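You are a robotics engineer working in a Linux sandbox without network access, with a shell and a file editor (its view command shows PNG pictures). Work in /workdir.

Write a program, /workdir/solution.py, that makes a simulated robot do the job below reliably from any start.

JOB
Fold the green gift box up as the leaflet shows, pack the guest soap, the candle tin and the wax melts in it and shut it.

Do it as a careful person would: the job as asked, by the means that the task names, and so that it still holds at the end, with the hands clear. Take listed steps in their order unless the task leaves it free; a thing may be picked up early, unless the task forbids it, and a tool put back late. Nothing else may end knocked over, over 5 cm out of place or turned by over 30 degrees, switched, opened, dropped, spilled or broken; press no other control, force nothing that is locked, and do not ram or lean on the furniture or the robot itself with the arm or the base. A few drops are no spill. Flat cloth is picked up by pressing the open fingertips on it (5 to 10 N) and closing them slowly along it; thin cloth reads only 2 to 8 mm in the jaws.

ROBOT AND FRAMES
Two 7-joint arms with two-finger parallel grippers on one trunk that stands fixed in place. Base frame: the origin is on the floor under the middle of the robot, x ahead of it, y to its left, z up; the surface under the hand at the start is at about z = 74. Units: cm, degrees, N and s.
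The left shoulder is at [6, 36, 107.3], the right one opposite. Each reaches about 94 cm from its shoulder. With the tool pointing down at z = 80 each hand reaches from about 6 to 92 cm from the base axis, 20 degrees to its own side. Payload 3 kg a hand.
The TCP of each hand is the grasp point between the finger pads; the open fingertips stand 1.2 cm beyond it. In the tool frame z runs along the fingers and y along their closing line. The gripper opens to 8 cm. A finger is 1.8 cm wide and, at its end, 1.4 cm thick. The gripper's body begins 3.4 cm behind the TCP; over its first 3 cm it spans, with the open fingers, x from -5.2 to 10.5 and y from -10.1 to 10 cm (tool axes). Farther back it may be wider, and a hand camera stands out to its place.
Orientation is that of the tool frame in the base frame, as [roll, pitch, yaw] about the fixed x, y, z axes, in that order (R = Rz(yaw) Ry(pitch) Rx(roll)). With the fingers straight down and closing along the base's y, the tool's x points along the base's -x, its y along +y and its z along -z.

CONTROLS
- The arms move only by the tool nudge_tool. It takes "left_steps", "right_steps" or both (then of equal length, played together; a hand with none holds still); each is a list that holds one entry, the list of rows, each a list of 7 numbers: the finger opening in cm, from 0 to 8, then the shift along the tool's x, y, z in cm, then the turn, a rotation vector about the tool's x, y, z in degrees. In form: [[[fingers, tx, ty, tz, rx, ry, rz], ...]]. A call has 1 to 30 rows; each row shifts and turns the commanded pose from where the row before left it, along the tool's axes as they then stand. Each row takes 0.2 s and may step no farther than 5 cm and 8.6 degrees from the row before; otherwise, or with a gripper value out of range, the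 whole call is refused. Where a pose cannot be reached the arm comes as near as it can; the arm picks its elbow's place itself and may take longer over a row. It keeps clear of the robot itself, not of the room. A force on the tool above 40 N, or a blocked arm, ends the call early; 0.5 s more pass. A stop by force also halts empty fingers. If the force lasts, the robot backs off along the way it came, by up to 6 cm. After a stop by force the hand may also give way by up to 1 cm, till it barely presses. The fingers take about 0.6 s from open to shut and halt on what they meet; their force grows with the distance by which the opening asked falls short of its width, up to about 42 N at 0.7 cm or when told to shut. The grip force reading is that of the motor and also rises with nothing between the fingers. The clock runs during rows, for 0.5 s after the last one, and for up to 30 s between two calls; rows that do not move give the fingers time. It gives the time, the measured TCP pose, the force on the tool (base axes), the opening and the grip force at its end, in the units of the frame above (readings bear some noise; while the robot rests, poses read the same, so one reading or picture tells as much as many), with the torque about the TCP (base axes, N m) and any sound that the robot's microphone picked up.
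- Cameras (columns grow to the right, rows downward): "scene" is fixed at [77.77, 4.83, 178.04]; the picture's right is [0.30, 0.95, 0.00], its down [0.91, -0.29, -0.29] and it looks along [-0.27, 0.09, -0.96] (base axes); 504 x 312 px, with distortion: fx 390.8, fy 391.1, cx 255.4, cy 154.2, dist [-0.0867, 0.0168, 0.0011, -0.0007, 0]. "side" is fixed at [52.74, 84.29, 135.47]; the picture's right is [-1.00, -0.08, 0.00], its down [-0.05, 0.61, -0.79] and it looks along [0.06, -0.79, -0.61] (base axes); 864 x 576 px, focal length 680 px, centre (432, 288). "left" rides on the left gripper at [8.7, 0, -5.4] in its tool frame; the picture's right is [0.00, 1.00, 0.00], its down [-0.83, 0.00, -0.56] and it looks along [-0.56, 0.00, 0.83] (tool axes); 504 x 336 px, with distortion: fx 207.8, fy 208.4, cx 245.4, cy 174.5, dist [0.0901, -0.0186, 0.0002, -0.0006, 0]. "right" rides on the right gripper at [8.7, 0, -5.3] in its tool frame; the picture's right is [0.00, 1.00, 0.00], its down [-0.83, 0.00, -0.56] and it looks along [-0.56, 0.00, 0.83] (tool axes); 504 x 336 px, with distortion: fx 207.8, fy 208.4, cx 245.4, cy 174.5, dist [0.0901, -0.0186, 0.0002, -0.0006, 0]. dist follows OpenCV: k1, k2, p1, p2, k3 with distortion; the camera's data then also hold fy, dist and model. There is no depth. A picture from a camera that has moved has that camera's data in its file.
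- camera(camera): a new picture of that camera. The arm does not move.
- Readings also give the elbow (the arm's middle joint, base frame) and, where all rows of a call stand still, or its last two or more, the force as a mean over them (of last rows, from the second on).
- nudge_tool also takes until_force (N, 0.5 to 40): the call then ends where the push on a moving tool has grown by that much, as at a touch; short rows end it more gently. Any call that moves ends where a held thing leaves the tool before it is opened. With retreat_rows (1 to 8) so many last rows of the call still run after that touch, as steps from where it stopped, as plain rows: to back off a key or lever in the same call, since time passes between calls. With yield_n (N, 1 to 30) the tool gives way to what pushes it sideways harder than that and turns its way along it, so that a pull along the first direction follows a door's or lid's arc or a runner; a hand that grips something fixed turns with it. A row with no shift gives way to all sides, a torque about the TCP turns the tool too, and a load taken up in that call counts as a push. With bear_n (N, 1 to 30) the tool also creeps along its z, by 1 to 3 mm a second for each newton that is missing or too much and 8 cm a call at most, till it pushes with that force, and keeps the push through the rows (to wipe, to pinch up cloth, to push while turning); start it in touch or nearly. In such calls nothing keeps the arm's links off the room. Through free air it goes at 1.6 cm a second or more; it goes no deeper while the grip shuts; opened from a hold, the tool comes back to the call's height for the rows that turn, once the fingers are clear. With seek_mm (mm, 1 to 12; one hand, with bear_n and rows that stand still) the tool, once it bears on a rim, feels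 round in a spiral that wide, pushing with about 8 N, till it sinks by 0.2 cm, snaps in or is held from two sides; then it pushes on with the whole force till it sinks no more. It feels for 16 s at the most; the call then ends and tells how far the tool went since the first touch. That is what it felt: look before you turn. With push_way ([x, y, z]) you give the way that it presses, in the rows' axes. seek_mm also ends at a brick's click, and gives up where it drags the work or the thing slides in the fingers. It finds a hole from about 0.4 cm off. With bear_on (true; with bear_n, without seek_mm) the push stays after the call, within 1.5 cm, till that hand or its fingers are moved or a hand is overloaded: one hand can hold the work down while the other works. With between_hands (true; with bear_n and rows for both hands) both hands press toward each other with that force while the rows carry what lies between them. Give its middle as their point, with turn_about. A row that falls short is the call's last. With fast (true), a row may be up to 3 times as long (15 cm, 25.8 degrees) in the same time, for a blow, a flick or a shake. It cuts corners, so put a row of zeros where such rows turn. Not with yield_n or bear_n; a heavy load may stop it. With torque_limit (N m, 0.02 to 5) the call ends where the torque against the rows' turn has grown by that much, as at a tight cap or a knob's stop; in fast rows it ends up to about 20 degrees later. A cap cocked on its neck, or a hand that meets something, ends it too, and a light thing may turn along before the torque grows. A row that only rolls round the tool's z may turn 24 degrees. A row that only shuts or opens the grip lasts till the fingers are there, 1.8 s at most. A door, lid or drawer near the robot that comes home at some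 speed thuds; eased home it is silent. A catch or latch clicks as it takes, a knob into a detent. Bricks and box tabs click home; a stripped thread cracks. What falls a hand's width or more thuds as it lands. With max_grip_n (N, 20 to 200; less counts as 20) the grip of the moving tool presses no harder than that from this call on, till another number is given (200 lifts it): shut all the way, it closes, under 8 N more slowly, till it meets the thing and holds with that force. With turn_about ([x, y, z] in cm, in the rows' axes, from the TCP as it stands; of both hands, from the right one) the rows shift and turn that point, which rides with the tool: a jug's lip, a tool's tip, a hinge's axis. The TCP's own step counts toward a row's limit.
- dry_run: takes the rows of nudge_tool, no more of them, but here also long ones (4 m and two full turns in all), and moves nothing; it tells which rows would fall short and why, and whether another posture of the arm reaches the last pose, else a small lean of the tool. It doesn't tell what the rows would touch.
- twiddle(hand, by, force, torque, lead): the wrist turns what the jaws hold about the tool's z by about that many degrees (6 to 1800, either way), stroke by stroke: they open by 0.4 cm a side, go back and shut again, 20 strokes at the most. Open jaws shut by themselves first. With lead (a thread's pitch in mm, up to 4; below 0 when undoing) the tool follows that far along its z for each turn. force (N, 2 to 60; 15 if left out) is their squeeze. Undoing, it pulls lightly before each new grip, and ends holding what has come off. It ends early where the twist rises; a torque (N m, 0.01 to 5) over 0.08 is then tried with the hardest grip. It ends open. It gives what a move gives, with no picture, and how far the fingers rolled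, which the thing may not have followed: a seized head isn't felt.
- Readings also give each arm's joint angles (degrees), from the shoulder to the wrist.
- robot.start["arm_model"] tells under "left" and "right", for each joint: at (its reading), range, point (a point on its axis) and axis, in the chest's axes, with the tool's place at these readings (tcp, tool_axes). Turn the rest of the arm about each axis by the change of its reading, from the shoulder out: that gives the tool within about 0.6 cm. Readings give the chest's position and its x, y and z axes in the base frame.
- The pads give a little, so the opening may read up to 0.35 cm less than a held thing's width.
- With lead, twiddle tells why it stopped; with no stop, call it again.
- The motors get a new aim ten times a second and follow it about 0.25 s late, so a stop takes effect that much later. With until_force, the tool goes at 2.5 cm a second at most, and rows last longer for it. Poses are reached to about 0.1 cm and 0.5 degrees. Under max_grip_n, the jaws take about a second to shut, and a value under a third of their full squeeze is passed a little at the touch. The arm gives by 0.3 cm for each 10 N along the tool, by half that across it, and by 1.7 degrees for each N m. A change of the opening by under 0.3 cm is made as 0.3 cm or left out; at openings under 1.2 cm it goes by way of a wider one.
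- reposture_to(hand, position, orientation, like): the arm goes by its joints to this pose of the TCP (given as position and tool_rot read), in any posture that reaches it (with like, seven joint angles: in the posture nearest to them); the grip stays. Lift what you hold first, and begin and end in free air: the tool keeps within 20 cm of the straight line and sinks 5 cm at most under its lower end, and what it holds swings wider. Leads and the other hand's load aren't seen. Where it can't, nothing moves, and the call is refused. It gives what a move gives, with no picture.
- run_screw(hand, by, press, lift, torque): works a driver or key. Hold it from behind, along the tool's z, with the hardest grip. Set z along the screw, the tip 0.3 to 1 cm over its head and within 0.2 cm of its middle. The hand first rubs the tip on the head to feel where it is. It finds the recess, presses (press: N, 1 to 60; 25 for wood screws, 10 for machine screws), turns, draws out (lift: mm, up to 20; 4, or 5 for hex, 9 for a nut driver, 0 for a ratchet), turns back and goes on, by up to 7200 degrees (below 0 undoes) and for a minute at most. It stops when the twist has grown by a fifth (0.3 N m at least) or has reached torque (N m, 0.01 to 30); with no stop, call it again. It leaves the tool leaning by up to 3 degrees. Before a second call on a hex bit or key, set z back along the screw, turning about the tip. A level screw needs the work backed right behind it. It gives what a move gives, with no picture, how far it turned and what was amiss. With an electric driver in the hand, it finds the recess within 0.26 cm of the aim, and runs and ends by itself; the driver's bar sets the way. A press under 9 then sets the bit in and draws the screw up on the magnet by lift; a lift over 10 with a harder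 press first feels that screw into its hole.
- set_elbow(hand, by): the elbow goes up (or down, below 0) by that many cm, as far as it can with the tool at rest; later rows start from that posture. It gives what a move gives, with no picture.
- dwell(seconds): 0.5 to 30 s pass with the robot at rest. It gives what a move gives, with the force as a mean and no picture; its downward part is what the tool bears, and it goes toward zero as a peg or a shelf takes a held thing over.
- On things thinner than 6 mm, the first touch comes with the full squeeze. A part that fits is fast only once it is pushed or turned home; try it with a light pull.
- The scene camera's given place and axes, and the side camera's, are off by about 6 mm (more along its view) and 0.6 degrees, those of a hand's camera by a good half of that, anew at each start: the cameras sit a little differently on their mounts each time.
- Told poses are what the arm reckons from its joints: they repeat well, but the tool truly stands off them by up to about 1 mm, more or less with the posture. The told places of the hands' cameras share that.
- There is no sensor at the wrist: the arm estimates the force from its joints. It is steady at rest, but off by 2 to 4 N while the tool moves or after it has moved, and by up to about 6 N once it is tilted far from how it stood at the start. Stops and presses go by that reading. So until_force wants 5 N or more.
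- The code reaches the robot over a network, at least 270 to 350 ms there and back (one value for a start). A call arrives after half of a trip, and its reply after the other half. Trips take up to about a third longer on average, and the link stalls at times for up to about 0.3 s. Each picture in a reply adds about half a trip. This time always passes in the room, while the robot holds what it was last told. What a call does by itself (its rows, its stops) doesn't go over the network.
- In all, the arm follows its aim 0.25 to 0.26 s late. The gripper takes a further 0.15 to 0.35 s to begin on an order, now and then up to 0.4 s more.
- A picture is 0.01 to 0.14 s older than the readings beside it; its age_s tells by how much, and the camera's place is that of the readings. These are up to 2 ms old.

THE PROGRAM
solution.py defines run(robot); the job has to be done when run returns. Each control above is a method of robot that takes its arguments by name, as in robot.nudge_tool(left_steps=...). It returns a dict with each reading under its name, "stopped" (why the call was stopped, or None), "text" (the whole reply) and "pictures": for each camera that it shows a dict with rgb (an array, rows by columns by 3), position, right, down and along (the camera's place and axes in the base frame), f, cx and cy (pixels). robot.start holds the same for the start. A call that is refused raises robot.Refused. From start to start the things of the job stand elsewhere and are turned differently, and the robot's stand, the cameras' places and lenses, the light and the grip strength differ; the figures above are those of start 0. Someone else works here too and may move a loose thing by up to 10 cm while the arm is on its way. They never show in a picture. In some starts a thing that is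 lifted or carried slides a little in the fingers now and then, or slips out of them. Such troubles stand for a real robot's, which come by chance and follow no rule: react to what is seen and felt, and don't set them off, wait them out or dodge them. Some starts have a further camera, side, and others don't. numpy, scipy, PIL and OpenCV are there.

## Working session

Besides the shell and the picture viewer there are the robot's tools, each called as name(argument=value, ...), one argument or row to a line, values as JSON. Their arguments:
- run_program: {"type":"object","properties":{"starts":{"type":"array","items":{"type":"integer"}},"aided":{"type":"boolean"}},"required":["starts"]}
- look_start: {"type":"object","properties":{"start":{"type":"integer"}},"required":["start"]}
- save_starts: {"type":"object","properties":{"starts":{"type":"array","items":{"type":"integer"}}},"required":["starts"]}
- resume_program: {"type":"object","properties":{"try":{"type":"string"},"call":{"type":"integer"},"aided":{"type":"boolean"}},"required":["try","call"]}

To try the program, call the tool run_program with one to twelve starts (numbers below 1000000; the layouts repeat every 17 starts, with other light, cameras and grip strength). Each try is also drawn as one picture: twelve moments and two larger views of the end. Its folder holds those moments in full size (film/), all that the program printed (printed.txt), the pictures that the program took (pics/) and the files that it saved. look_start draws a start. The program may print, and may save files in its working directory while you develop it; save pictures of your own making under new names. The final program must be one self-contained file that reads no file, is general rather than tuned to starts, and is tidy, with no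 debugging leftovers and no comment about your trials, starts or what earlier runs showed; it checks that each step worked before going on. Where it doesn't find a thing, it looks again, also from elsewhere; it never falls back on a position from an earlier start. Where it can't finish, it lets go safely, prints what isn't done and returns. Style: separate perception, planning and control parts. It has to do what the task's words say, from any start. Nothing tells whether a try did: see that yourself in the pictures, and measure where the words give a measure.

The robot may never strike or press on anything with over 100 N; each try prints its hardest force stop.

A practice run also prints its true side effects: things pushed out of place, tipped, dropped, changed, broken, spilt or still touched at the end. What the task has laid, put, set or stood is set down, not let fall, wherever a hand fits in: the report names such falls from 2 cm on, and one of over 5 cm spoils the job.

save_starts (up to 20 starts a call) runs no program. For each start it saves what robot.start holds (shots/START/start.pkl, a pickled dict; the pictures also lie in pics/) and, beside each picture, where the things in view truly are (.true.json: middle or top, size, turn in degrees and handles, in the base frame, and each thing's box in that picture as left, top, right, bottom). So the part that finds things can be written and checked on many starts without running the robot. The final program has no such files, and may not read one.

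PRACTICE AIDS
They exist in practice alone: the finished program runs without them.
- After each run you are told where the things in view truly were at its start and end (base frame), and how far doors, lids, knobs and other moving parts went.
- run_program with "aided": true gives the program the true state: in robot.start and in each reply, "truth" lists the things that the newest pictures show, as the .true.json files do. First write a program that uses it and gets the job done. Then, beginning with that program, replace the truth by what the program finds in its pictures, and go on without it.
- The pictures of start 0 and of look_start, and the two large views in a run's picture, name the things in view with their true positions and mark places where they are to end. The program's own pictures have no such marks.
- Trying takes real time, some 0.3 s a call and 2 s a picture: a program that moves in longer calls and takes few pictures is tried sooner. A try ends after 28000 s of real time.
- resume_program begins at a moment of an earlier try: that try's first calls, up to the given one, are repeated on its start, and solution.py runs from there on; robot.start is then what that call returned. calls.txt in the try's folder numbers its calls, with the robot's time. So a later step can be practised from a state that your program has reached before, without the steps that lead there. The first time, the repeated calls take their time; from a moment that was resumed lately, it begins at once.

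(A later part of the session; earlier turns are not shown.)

View /workdir/v/packed138.png

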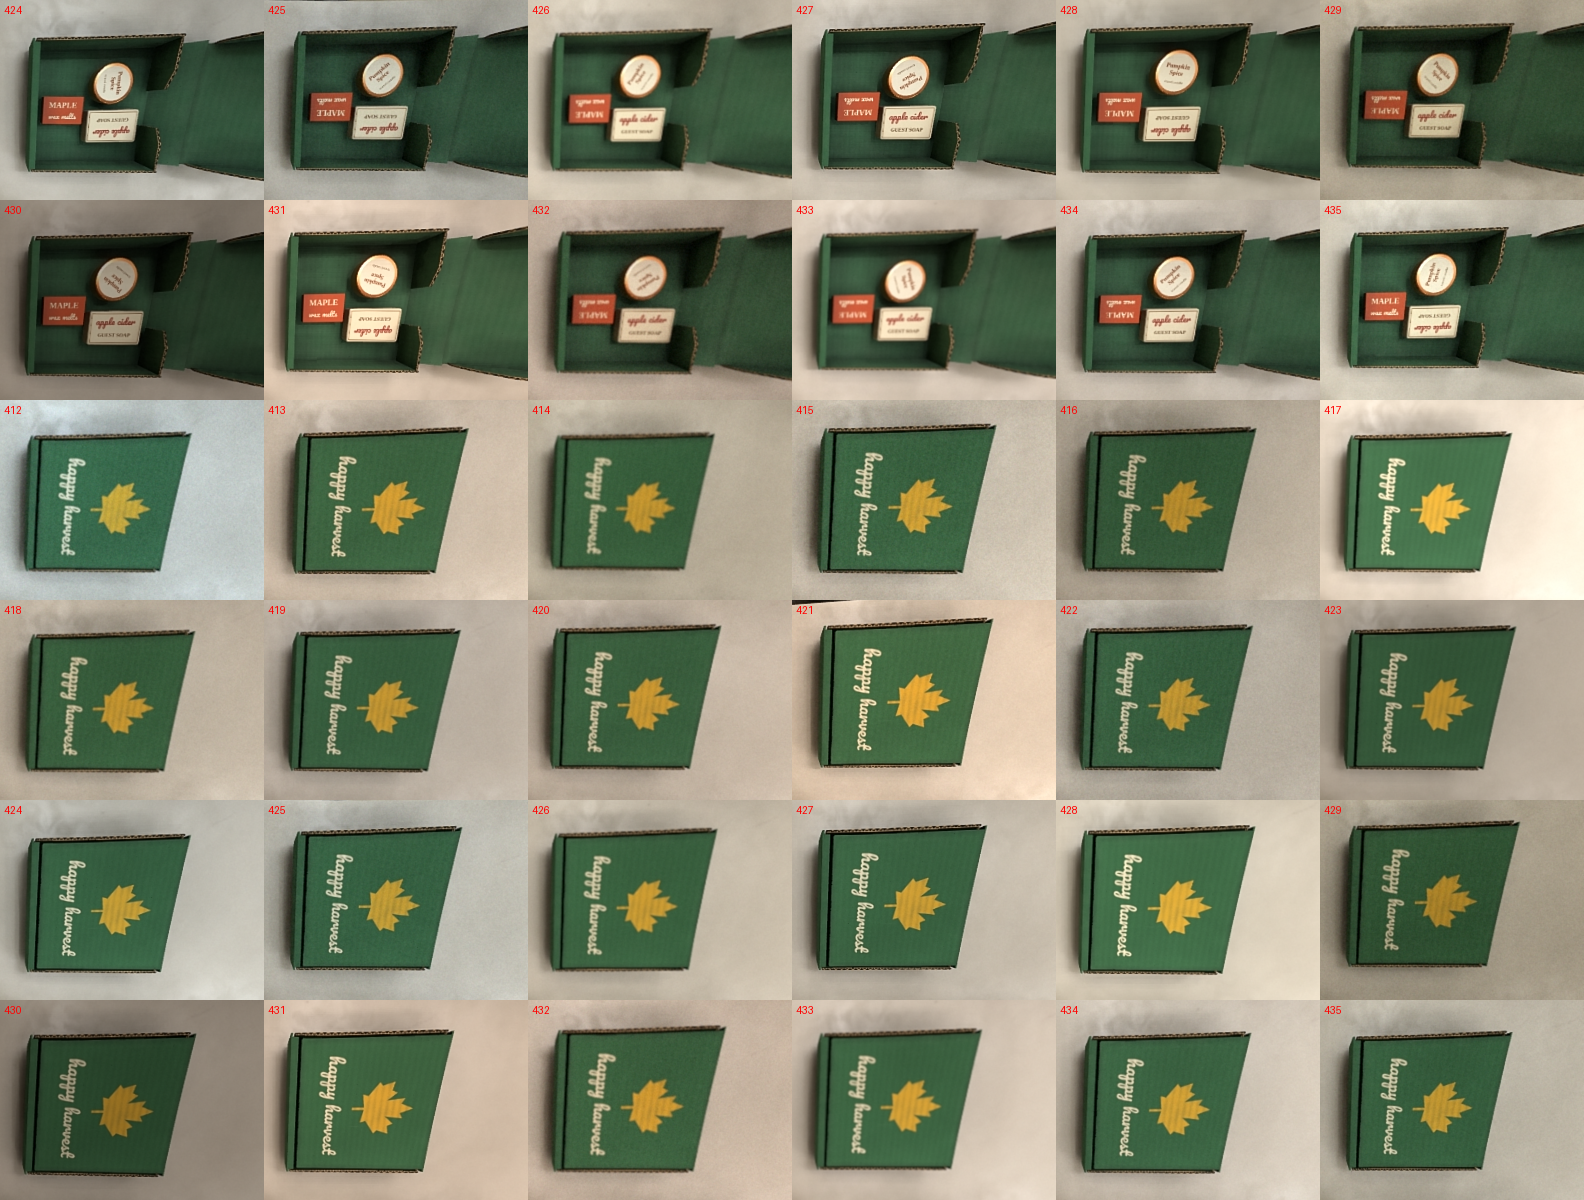

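```bash
cd /workdir && sed -n '793,1020p;1467,1592p' solution.py
```

```text
# Control: the arms
# ---------------------------------------------------------------------------------------------

class Setback(Exception):
    """A step did not go as planned; the job looks again and repeats it."""


class OutOfReach(Setback):
    """An arm cannot follow its way in the posture that it has."""


class Unfinished(Exception):
    """The job cannot go on."""


class Linkage:
    """One arm's joints: which posture suits a pose, and how far the arm gives under a load."""

    STIFFNESS = np.array([1550, 1550, 1550, 1550, 500, 300, 50.0])  # N m / rad

    def __init__(self, start, hand):
        model = start['arm_model'][hand]
        chest, axes = np.array(start['chest position']), np.array(start['chest axes'])
        self.hand, self.side = hand, HANDS[hand]
        self.zero, self.range = np.array(model['at']), np.array(model['range'])
        self.points = np.array(model['point']) @ axes + chest
        self.axes = np.array([unit(a) for a in np.array(model['axis']) @ axes])
        self.tcp = np.array(model['tcp']) @ axes + chest
        self.tool = (np.array(model['tool_axes']) @ axes).T

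    def chain(self, joints):
        """The TCP, the tool's axes, and a point and the axis of each joint."""
        R, t, points, axes = np.eye(3), np.zeros(3), [], []
        for point, axis, angle in zip(self.points, self.axes, np.array(joints) - self.zero):
            points.append(R @ point + t)
            axes.append(R @ axis)
            joint = turn(axis, angle)
            t = t + R @ (point - joint @ point)
            R = R @ joint
        return R @ self.tcp + t, R @ self.tool, np.array(points), np.array(axes)

    def posture(self, pose, twist=None):
        """Joint angles for a pose with the elbow up, where it is clear of the room. Unless the upper arm's twist
        is given, the elbow goes a little inward as the arm reaches down, and keeps off the wall on the right."""

        def miss(joints):
            tcp, tool, points, _ = self.chain(joints)
            wanted = np.interp(joints[1], [0, 25], [0, -28]) if twist is None else twist
            stray = max(0, -points[3, 1] - abs(points[0, 1]) - 2) if twist is None else 0
            return np.r_[tcp - pose.p, 20 * (tool - pose.R).ravel(), 0.1 * (joints[2] - wanted), 2 * stray]

        x, y, _ = pose.p - self.points[0]
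        heading = math.degrees(math.atan2(-self.side * y, x))
        seed = [heading, 15, 0, 125, 20, 45, heading + self.side * wrist_angle(self.hand, pose.R)]
        return least_squares(miss, np.clip(seed, *(self.range + [1, -1]).T), bounds=self.range.T, max_nfev=25).x

    def give(self, joints, wrench):
        """Shift (cm) and turn (rad) of the TCP under a force and a torque (N m)."""
        tcp, _, points, axes = self.chain(joints)
        jacobian = np.vstack([np.cross(axes, tcp - points).T / 100, axes.T])
        motion = jacobian @ (jacobian.T @ wrench / self.STIFFNESS)
        return 100 * motion[:3], motion[3:]


class Arms:
    """Moves both hands through poses of the base frame and keeps their latest readings."""

    MAX_ROWS = 30

    def __init__(self, robot):
        self.robot = robot
        self.readings = robot.start
        self.linkage = {hand: Linkage(robot.start, hand) for hand in HANDS}
        self.aim = {hand: self.pose(hand) for hand in HANDS}
        self.clicks = 0

    def pose(self, hand):
        R = Rotation.from_euler('xyz', self.readings[hand + '_tool_rot'], degrees=True).as_matrix()
        return Pose(np.array(self.readings[hand + '_position']), R, min(OPEN, max(0.0, self.width(hand))))

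    def where(self, hand, tool_point=(0, 0, TIP)):
        pose = self.pose(hand)
        return pose.p + pose.R @ np.asarray(tool_point, float)

    def force(self, hand):
        return np.array(self.readings[hand + '_contact_force'])

    def width(self, hand):
        return self.readings[hand + '_grip_width']

    def laden(self):
        """Whether the right hand has shut on something thicker than card."""
        return self.aim['right'].grip == 0 and self.width('right') > 1.8

    def joints(self, hand):
        return self.readings[hand + '_joint angles']

    def loaded(self, hand, pose, loads):
        """The aim that brings the tool to a pose while it bears the loads, as (tool point, force)."""
        wrench = sum(np.r_[force, np.cross(pose.R @ np.asarray(point) / 100, force)] for point, force in loads)
        shift, twist = self.linkage[hand].give(self.joints(hand), wrench)
        return Pose(pose.p - shift, Rotation.from_rotvec(-twist).as_matrix() @ pose.R, pose.grip)

    def move(self, ways, step=4.0, swing=7.5, **options):
        """Take each hand through its poses, at most step cm and swing degrees a row; tells whether it
        stopped at a touch."""
        paths = {hand: self._path(hand, way, step, swing) for hand, way in ways.items()}
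        rows, laden = max(len(path) for path in paths.values()), self.laden()
        paths = {hand: path + path[-1:] * (rows - len(path)) for hand, path in paths.items()}
        for first in range(0, rows, self.MAX_ROWS):
            stop = self._nudge({hand: path[first:first + self.MAX_ROWS] for hand, path in paths.items()}, options)
            if not stop:
                continue
            if 'until_force' in options and 'as was asked' in stop:
                return True
            if laden or 'left the tool' not in stop:
                raise (OutOfReach if 'out of reach' in stop else Setback)(stop)
            row = min(first + int(re.search(r'row (\d+)', stop).group(1)), rows) - 1
            return self.move({hand: path[row:] for hand, path in paths.items()}, step, swing, **options)
        return False

    def roam(self, ways, **options):
        """Go through free air; an arm that runs out of reach well above the box stays where it got to."""
        try:
            self.move(ways, **options)
        except OutOfReach:
            for hand, way in ways.items():
                with suppress(OutOfReach):
                    self.move({hand: way[-1:]}, **options)
                if self.where(hand)[2] < TABLE + 9:
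                    raise

    def settle(self, *free):
        """Bring hands that stand off their aim onto it, unless they press on something; the force that is read
        at a hand known to be free may be well off."""
        ways = {}
        for hand, aim in self.aim.items():
            pose = self.pose(hand)
            off = Rotation.from_matrix(pose.R @ aim.R.T).magnitude()
            astray = np.linalg.norm(pose.p - aim.p) > 0.15 or off > 0.012
            if astray and np.linalg.norm(self.force(hand)) < (12 if hand in free else 5):
                ways[hand] = [aim]
                self._adopt(hand)
        if ways:
            self.move(ways)

    def reach(self, ways, **options):
        self.move(ways, **options)
        self.settle(*ways)

    def swing(self, hand, pose, twist=None):
        """Go by the joints, through free air, into the usual posture for a pose."""
        try:
            self.readings = self.robot.reposture_to(
                hand=hand, position=pose.p.tolist(), like=self.linkage[hand].posture(pose, twist).tolist(),
                orientation=Rotation.from_matrix(pose.R).as_euler('xyz', degrees=True).tolist())
        except self.robot.Refused:
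            self.move({hand: [pose]})
        self._adopt(hand)
        if self.readings['stopped']:
            raise Setback(self.readings['stopped'])

    def stand(self, ways, twists=None):
        """Go through free air, and take up each arm's usual posture at the end of its way."""
        self.roam(ways)
        for hand, way in ways.items():
            self.keep_posture(hand, way[-1], (twists or {}).get(hand))

    def keep_posture(self, hand, pose, twist=None, within=15):
        if abs(self.linkage[hand].posture(pose, twist) - self.joints(hand)).max() > within:
            self.swing(hand, pose, twist)

    def lift(self, by, *hands):
        self.move({hand: [shifted(self.aim[hand], by * UP)] for hand in hands})

    def grip(self, hand, opening, **options):
        self.move({hand: [self.aim[hand]._replace(grip=opening)] * 4}, **options)

    def bear(self, hand, force, grip=None, keep=False):
        """Press straight down with a force; with keep, go on pressing while the other hand works."""
        aim = self.aim[hand] if grip is None else self.aim[hand]._replace(grip=grip)
        options = {'bear_on': True} if keep else {}
        self.move({hand: [aim] * 6}, bear_n=force, push_way=(aim.R.T @ DOWN).tolist(), **options)

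    def touch(self, hand, depth=2.5):
        """Go down until the fingers meet something; tells whether they did."""
        return self.move({hand: [shifted(self.aim[hand], depth * DOWN)]}, step=0.25, until_force=5)

    def picture(self, camera):
        return self.robot.camera(camera=camera)['pictures'][camera]

    def _adopt(self, hand):
        self.aim[hand] = self.pose(hand)._replace(grip=self.aim[hand].grip)

    def _path(self, hand, way, step, swing):
        path, start = [], self.aim[hand]
        for goal in way:
            yaw = wrist_angle(hand, goal.R) - wrist_angle(hand, start.R)
            tilt = Rotation.from_matrix(start.R.T @ turn(UP, -yaw) @ goal.R).as_rotvec()
            rows = max(1, math.ceil(np.linalg.norm(goal.p - start.p) / step),
                       math.ceil(np.linalg.norm(np.degrees(start.R @ tilt) + yaw * UP) / swing))
            for part in np.arange(1, rows + 1) / rows:
                R = turn(UP, yaw * part) @ start.R @ Rotation.from_rotvec(tilt * part).as_matrix()
                path.append(Pose(start.p + (goal.p - start.p) * part, R, goal.grip))
            start = goal
        return path

    def _nudge(self, paths, options):
        steps = {}
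        for hand, path in paths.items():
            rows = []
            for pose in path:
                last = self.aim[hand]
                twist = Rotation.from_matrix(last.R.T @ pose.R).as_rotvec(degrees=True)
                rows.append([float(pose.grip), *(last.R.T @ (pose.p - last.p)).tolist(), *twist.tolist()])
                self.aim[hand] = pose
            steps[hand + '_steps'] = [rows]
        self.readings = self.robot.nudge_tool(**steps, **options)
        self.clicks += str(self.readings.get('heard', '')).count('click')
        short = [f'{key}: {why}' for key, why in self.readings.items() if 'out of reach' in key]
        stop = self.readings['stopped'] or ', '.join(short)
        if stop or 'bear_n' in options:
            for hand in paths:
                self._adopt(hand)
        return stop


# ---------------------------------------------------------------------------------------------
# Control: carrying
# ---------------------------------------------------------------------------------------------

def cross_over(arms, pose):
    """Take the right hand up, and over everything on the table, to above a pose."""
    for start in (arms.aim['right'], pose):
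        rise = TABLE + OVER_ALL + TIP - start.p[2]
        if start is pose or rise > 3:
            arms.swing('right', shifted(start, rise * UP))


def drag(arms, box, goal):
    """Slide the blank along the table with the left fingertips, which slip on it, most of all as they turn."""
    aside = Frame(goal.origin[0], min(goal.origin[1], box.origin[1]) - 28, 0)
    cross_over(arms, aside.pose((0, 0, 0), lengthwise(), OPEN))
    v = 9 if box.angles else 6
    hold_down(arms, box, 'left', v, 12)
    start, shift, twist = arms.aim['left'], 1.1 * (goal.point(v * V) - box.point(v * V)), wrapped(goal.yaw - box.yaw)
    twist = np.clip(1.8 * twist + np.clip(twist, -4, 4), -45, 45)
    way = [Pose(start.p + part * shift, turn(UP, part * twist) @ start.R, OPEN) for part in (0.02, 0.06, 1)]
    arms.move({'left': way}, step=0.8, swing=2, bear_n=12)


def shift_box(arms, box, goal):
    """Slide the box along the table by its finished front wall."""
    arms.reach({'right': [front_jaws(box, 12, 3.5), front_jaws(box, 6.5, 3.5)]})
    arms.move({'right': [front_jaws(box, 1.3, 3.5)] + [front_jaws(box, 1.3, 0.0)] * 4}, step=1)
    arms.reach({'right': [front_jaws(goal, 1.3, 0.0)]}, step=0.6, swing=1.5)
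    arms.grip('right', 4)


def hover(arms, grasp, z):
    """Bring the open right hand over an item, from above everything else if it has far to go."""
    aim, goal = arms.aim['right'], grasp.pose(z, grasp.opening)
    if np.linalg.norm((goal.p - aim.p)[:2]) > 5 or abs(wrist_angle('right', goal.R) - wrist_angle('right', aim.R)) > 20:
        cross_over(arms, goal)
    arms.reach({'right': [goal]}, step=3)


def reach_out(arms, poses):
    """Go through poses at full stretch, for which the arm has to lie in one plane."""
    cross_over(arms, poses[0])
    arms.swing('right', poses[0], twist=0)
    arms.move({'right': poses}, step=0.35, max_grip_n=20)


def holds(arms, name):
    return arms.laden() and abs(arms.width('right') - ITEMS[name].width) < 0.6


def pick(arms, grasp, floor):
    """Come down round an item and grip it gently."""
    z = floor + GRASP_HEIGHT
    if arms.move({'right': [grasp.pose(z, grasp.opening)]}, step=0.5, until_force=8):
        raise Setback('the fingers came down on something')
    arms.move({'right': [grasp.pose(z)] * 7}, max_grip_n=20)
    if not holds(arms, grasp.name):
        raise Setback('the %s is not squarely in the jaws' % grasp.name)


def carry(arms, name, route):
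    arms.move({'right': route[:1]}, step=1)
    arms.reach({'right': route[1:]}, step=2, swing=6)
    if not holds(arms, name):
        raise Setback('the %s slipped out of the jaws' % name)


def put(arms, grasp, floor):
    """Lower the held item until it stands, and let it go. A touch that comes early has to be felt twice."""
    z = floor + GRASP_HEIGHT
    for _ in range(2):
        if arms.where('right')[2] > TABLE + z + 0.3:
            arms.move({'right': [grasp.pose(z - 0.4)]}, step=0.3, until_force=6)
    if arms.where('right')[2] > TABLE + z + 1.2:
        raise Setback('the %s came down on something' % grasp.name)
    opening = ITEMS[grasp.name].width + 0.9
    arms.grip('right', opening)
    arms.move({'right': [grasp.pose(OVER_WALLS + 1, opening)]}, step=1.5)


# ---------------------------------------------------------------------------------------------
# Control: standing back
# ---------------------------------------------------------------------------------------------

def let_go(arms):
    """Set down whatever item is held, let go of the card and draw the fingers straight back,
    last those that pin the box. An arm that has strayed, up in free air, takes up its posture again."""
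    if arms.laden():
        with suppress(Setback):
            arms.touch('right', max(0.3, arms.where('right')[2] - TABLE - 0.5))
        with suppress(Setback):
            arms.grip('right', min(OPEN, arms.width('right') + 1))
    else:
        for hand in HANDS:
            with suppress(Setback):
                if 0.15 < arms.width(hand) < 4.2:
                    arms.grip(hand, OPEN)
    for hand in sorted(HANDS, key=lambda hand: arms.force(hand)[2]):
        with suppress(Setback):
            if arms.where(hand)[2] < TABLE + 24:
                arms.move({hand: [shifted(arms.aim[hand], -5 * arms.aim[hand].R[:, 2])]}, step=1.5)
    for hand in HANDS:
        with suppress(Setback):
            if arms.where(hand)[2] > TABLE + 14:
                arms.keep_posture(hand, arms.aim[hand], within=45)


def stand_back(arms, frame, views):
    """Draw the hands up and apart along a frame's v, and then to their places for looking. Before the right
    hand comes in from its side of the table, the left one makes room."""

    def up_and_out(hand):
        aim, side = arms.aim[hand], HANDS[hand]
        _, out, up = frame.local(views[hand].p) - frame.local(aim.p)
        return [shifted(aim, frame.way((0, side * np.clip(side * by, 0, 9), max(0, up)))) for by in (0, out)]

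    if frame.local(arms.where('right'))[1] < -22:
        arms.stand({'left': [*up_and_out('left'), views['left']]})
        cross_over(arms, views['right'])
    arms.roam({hand: up_and_out(hand) for hand in HANDS}, max_grip_n=200)
    arms.swing('right', views['right'])
    arms.stand({hand: [view] for hand, view in views.items()})


# ---------------------------------------------------------------------------------------------
# The job: looking
```

```bash
cd /workdir && for d in runs/*_start3[01]? runs/*_start4[01]? runs/*_start10?; do [ -f $d/printed.txt ] && echo "$d | $(head -1 $d/calls.txt | cut -c1-60) | $(tail -1 $d/printed.txt | cut -c1-150)"; done | grep -v '^runs/13[78]_' | sort -t/ -k2 -n
```

```text
runs/103_start100 | 1 6.9 s reposture_to | The box is folded, packed and shut.
runs/103_start101 | 1 5.6 s nudge_tool | The box is folded, packed and shut.
runs/103_start102 | 1 5.2 s reposture_to | The box is folded, packed and shut.
runs/103_start104 | 1 5.6 s reposture_to | The box is folded, packed and shut.
runs/103_start106 | 1 4.1 s reposture_to | The box is folded, packed and shut.
runs/103_start107 | 1 5.3 s reposture_to | The box is folded, packed and shut.
runs/125_start300 | 1 4.0 s reposture_to | The box is folded, packed and shut.
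runs/125_start301 | 1 5.8 s reposture_to | The box is folded, packed and shut.
runs/125_start302 | 1 3.8 s reposture_to | The box is folded, packed and shut.
runs/125_start303 | 1 5.3 s reposture_to | The box is folded, packed and shut.
runs/125_start304 | 1 6.4 s reposture_to | The box is folded, packed and shut.
runs/125_start305 | 1 5.4 s nudge_tool | The box is folded, packed and shut.
runs/125_start306 | 1 4.8 s reposture_to | The box is folded, packed and shut.
runs/125_start307 | 1 4.6 s reposture_to | The box is folded, packed and shut.
runs/125_start308 | 1 5.3 s nudge_tool | The box is folded, packed and shut.
runs/125_start309 | 1 5.2 s nudge_tool | The box is folded, packed and shut.
runs/125_start310 | 1 3.8 s reposture_to | The box is folded, packed and shut.
runs/125_start311 | 1 5.3 s reposture_to | The box is folded, packed and shut.
runs/126_start300 | 1 3.8 s nudge_tool | The box is folded, packed and shut.
runs/126_start301 | 1 3.6 s nudge_tool | The box is folded, packed and shut.
runs/126_start308 | 1 4.0 s nudge_tool | The box is folded, packed and shut.
runs/126_start309 | 1 3.8 s nudge_tool | The box is folded, packed and shut.
runs/127_start400 | 1 6.2 s nudge_tool | The box is folded, packed and shut.
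runs/127_start401 | 1 5.0 s nudge_tool | The box is folded, packed and shut.
runs/127_start402 | 1 4.7 s nudge_tool | The box is folded, packed and shut.
runs/127_start403 | 1 4.9 s nudge_tool | The box is folded, packed and shut.
runs/127_start404 | 1 5.3 s nudge_tool | The box is folded, packed and shut.
runs/127_start405 | 1 5.0 s nudge_tool | The box is folded, packed and shut.
runs/127_start406 | 1 5.7 s nudge_tool | The box is folded, packed and shut.
runs/127_start407 | 1 6.3 s nudge_tool | Stopped: could not pack the box. Not done: pack the candle tin, pack the wax melts, shut the box.
runs/127_start408 | 1 5.0 s nudge_tool | The box is folded, packed and shut.
runs/127_start409 | 1 5.1 s nudge_tool | The box is folded, packed and shut.
runs/127_start410 | 1 5.1 s nudge_tool | The box is folded, packed and shut.
runs/127_start411 | 1 5.6 s nudge_tool | The box is folded, packed and shut.
runs/128_start407 | 1 6.3 s nudge_tool | grip [ 88.83 -27.4   74.92] 0.0 [ 1. -4.  1.] [97.2, -26.7, 75.1] [  17.   74.  -20.   54.   28.   38. -186.]
runs/129_start407 | 1 6.3 s nudge_tool | rep 92 r=90.96 z=4.97 W=71.92 [-1. -2.  0.] [89.0, -27.6, 75.1] [  16.   92.  -28.   29.   46.   15. -196.]
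runs/130_start406 | 1 6.5 s nudge_tool | The box is folded, packed and shut.
runs/130_start408 | 1 5.4 s nudge_tool | The box is folded, packed and shut.
runs/130_start411 | 1 5.7 s nudge_tool | The box is folded, packed and shut.
runs/131_start408 | 1 5.0 s nudge_tool | 0 l[ 1.85 29.98  0.66] F[-2. -2.  2.] g0.3 r[ 0.13 -8.35  5.53] F[-0. -3. 21.] g8.0 FFE=90 FS=89 Fw=16 F=74 FW=90 IW=89 L=1 NFE=90 NS=89 Nw=16 WT=90 [
runs/132_start407 | 1 6.3 s nudge_tool | Stopped: could not pack the box. Not done: pack the candle tin, shut the box.
runs/133_start407 | 1 6.3 s nudge_tool | Stopped: could not pack the box. Not done: pack the candle tin, pack the wax melts, shut the box.
runs/134_start407 | 1 6.3 s nudge_tool | up r=82.99 z=8.05 [ 1. -2. -0.] [97.1, -26.5, 75.1] 0 [   6.   60.   -0.   84.   -2.  -13. -178.]
runs/135_start407 | 1 6.3 s nudge_tool | up r=82.92 z=8.18 [-1. -4. -0.] [95.0, -30.2, 75.1] 0 [   3.   60.   -1.   85.   -0.  -13. -179.]
runs/136_start407 | 1 6.3 s nudge_tool | The box is folded, packed and shut.
```

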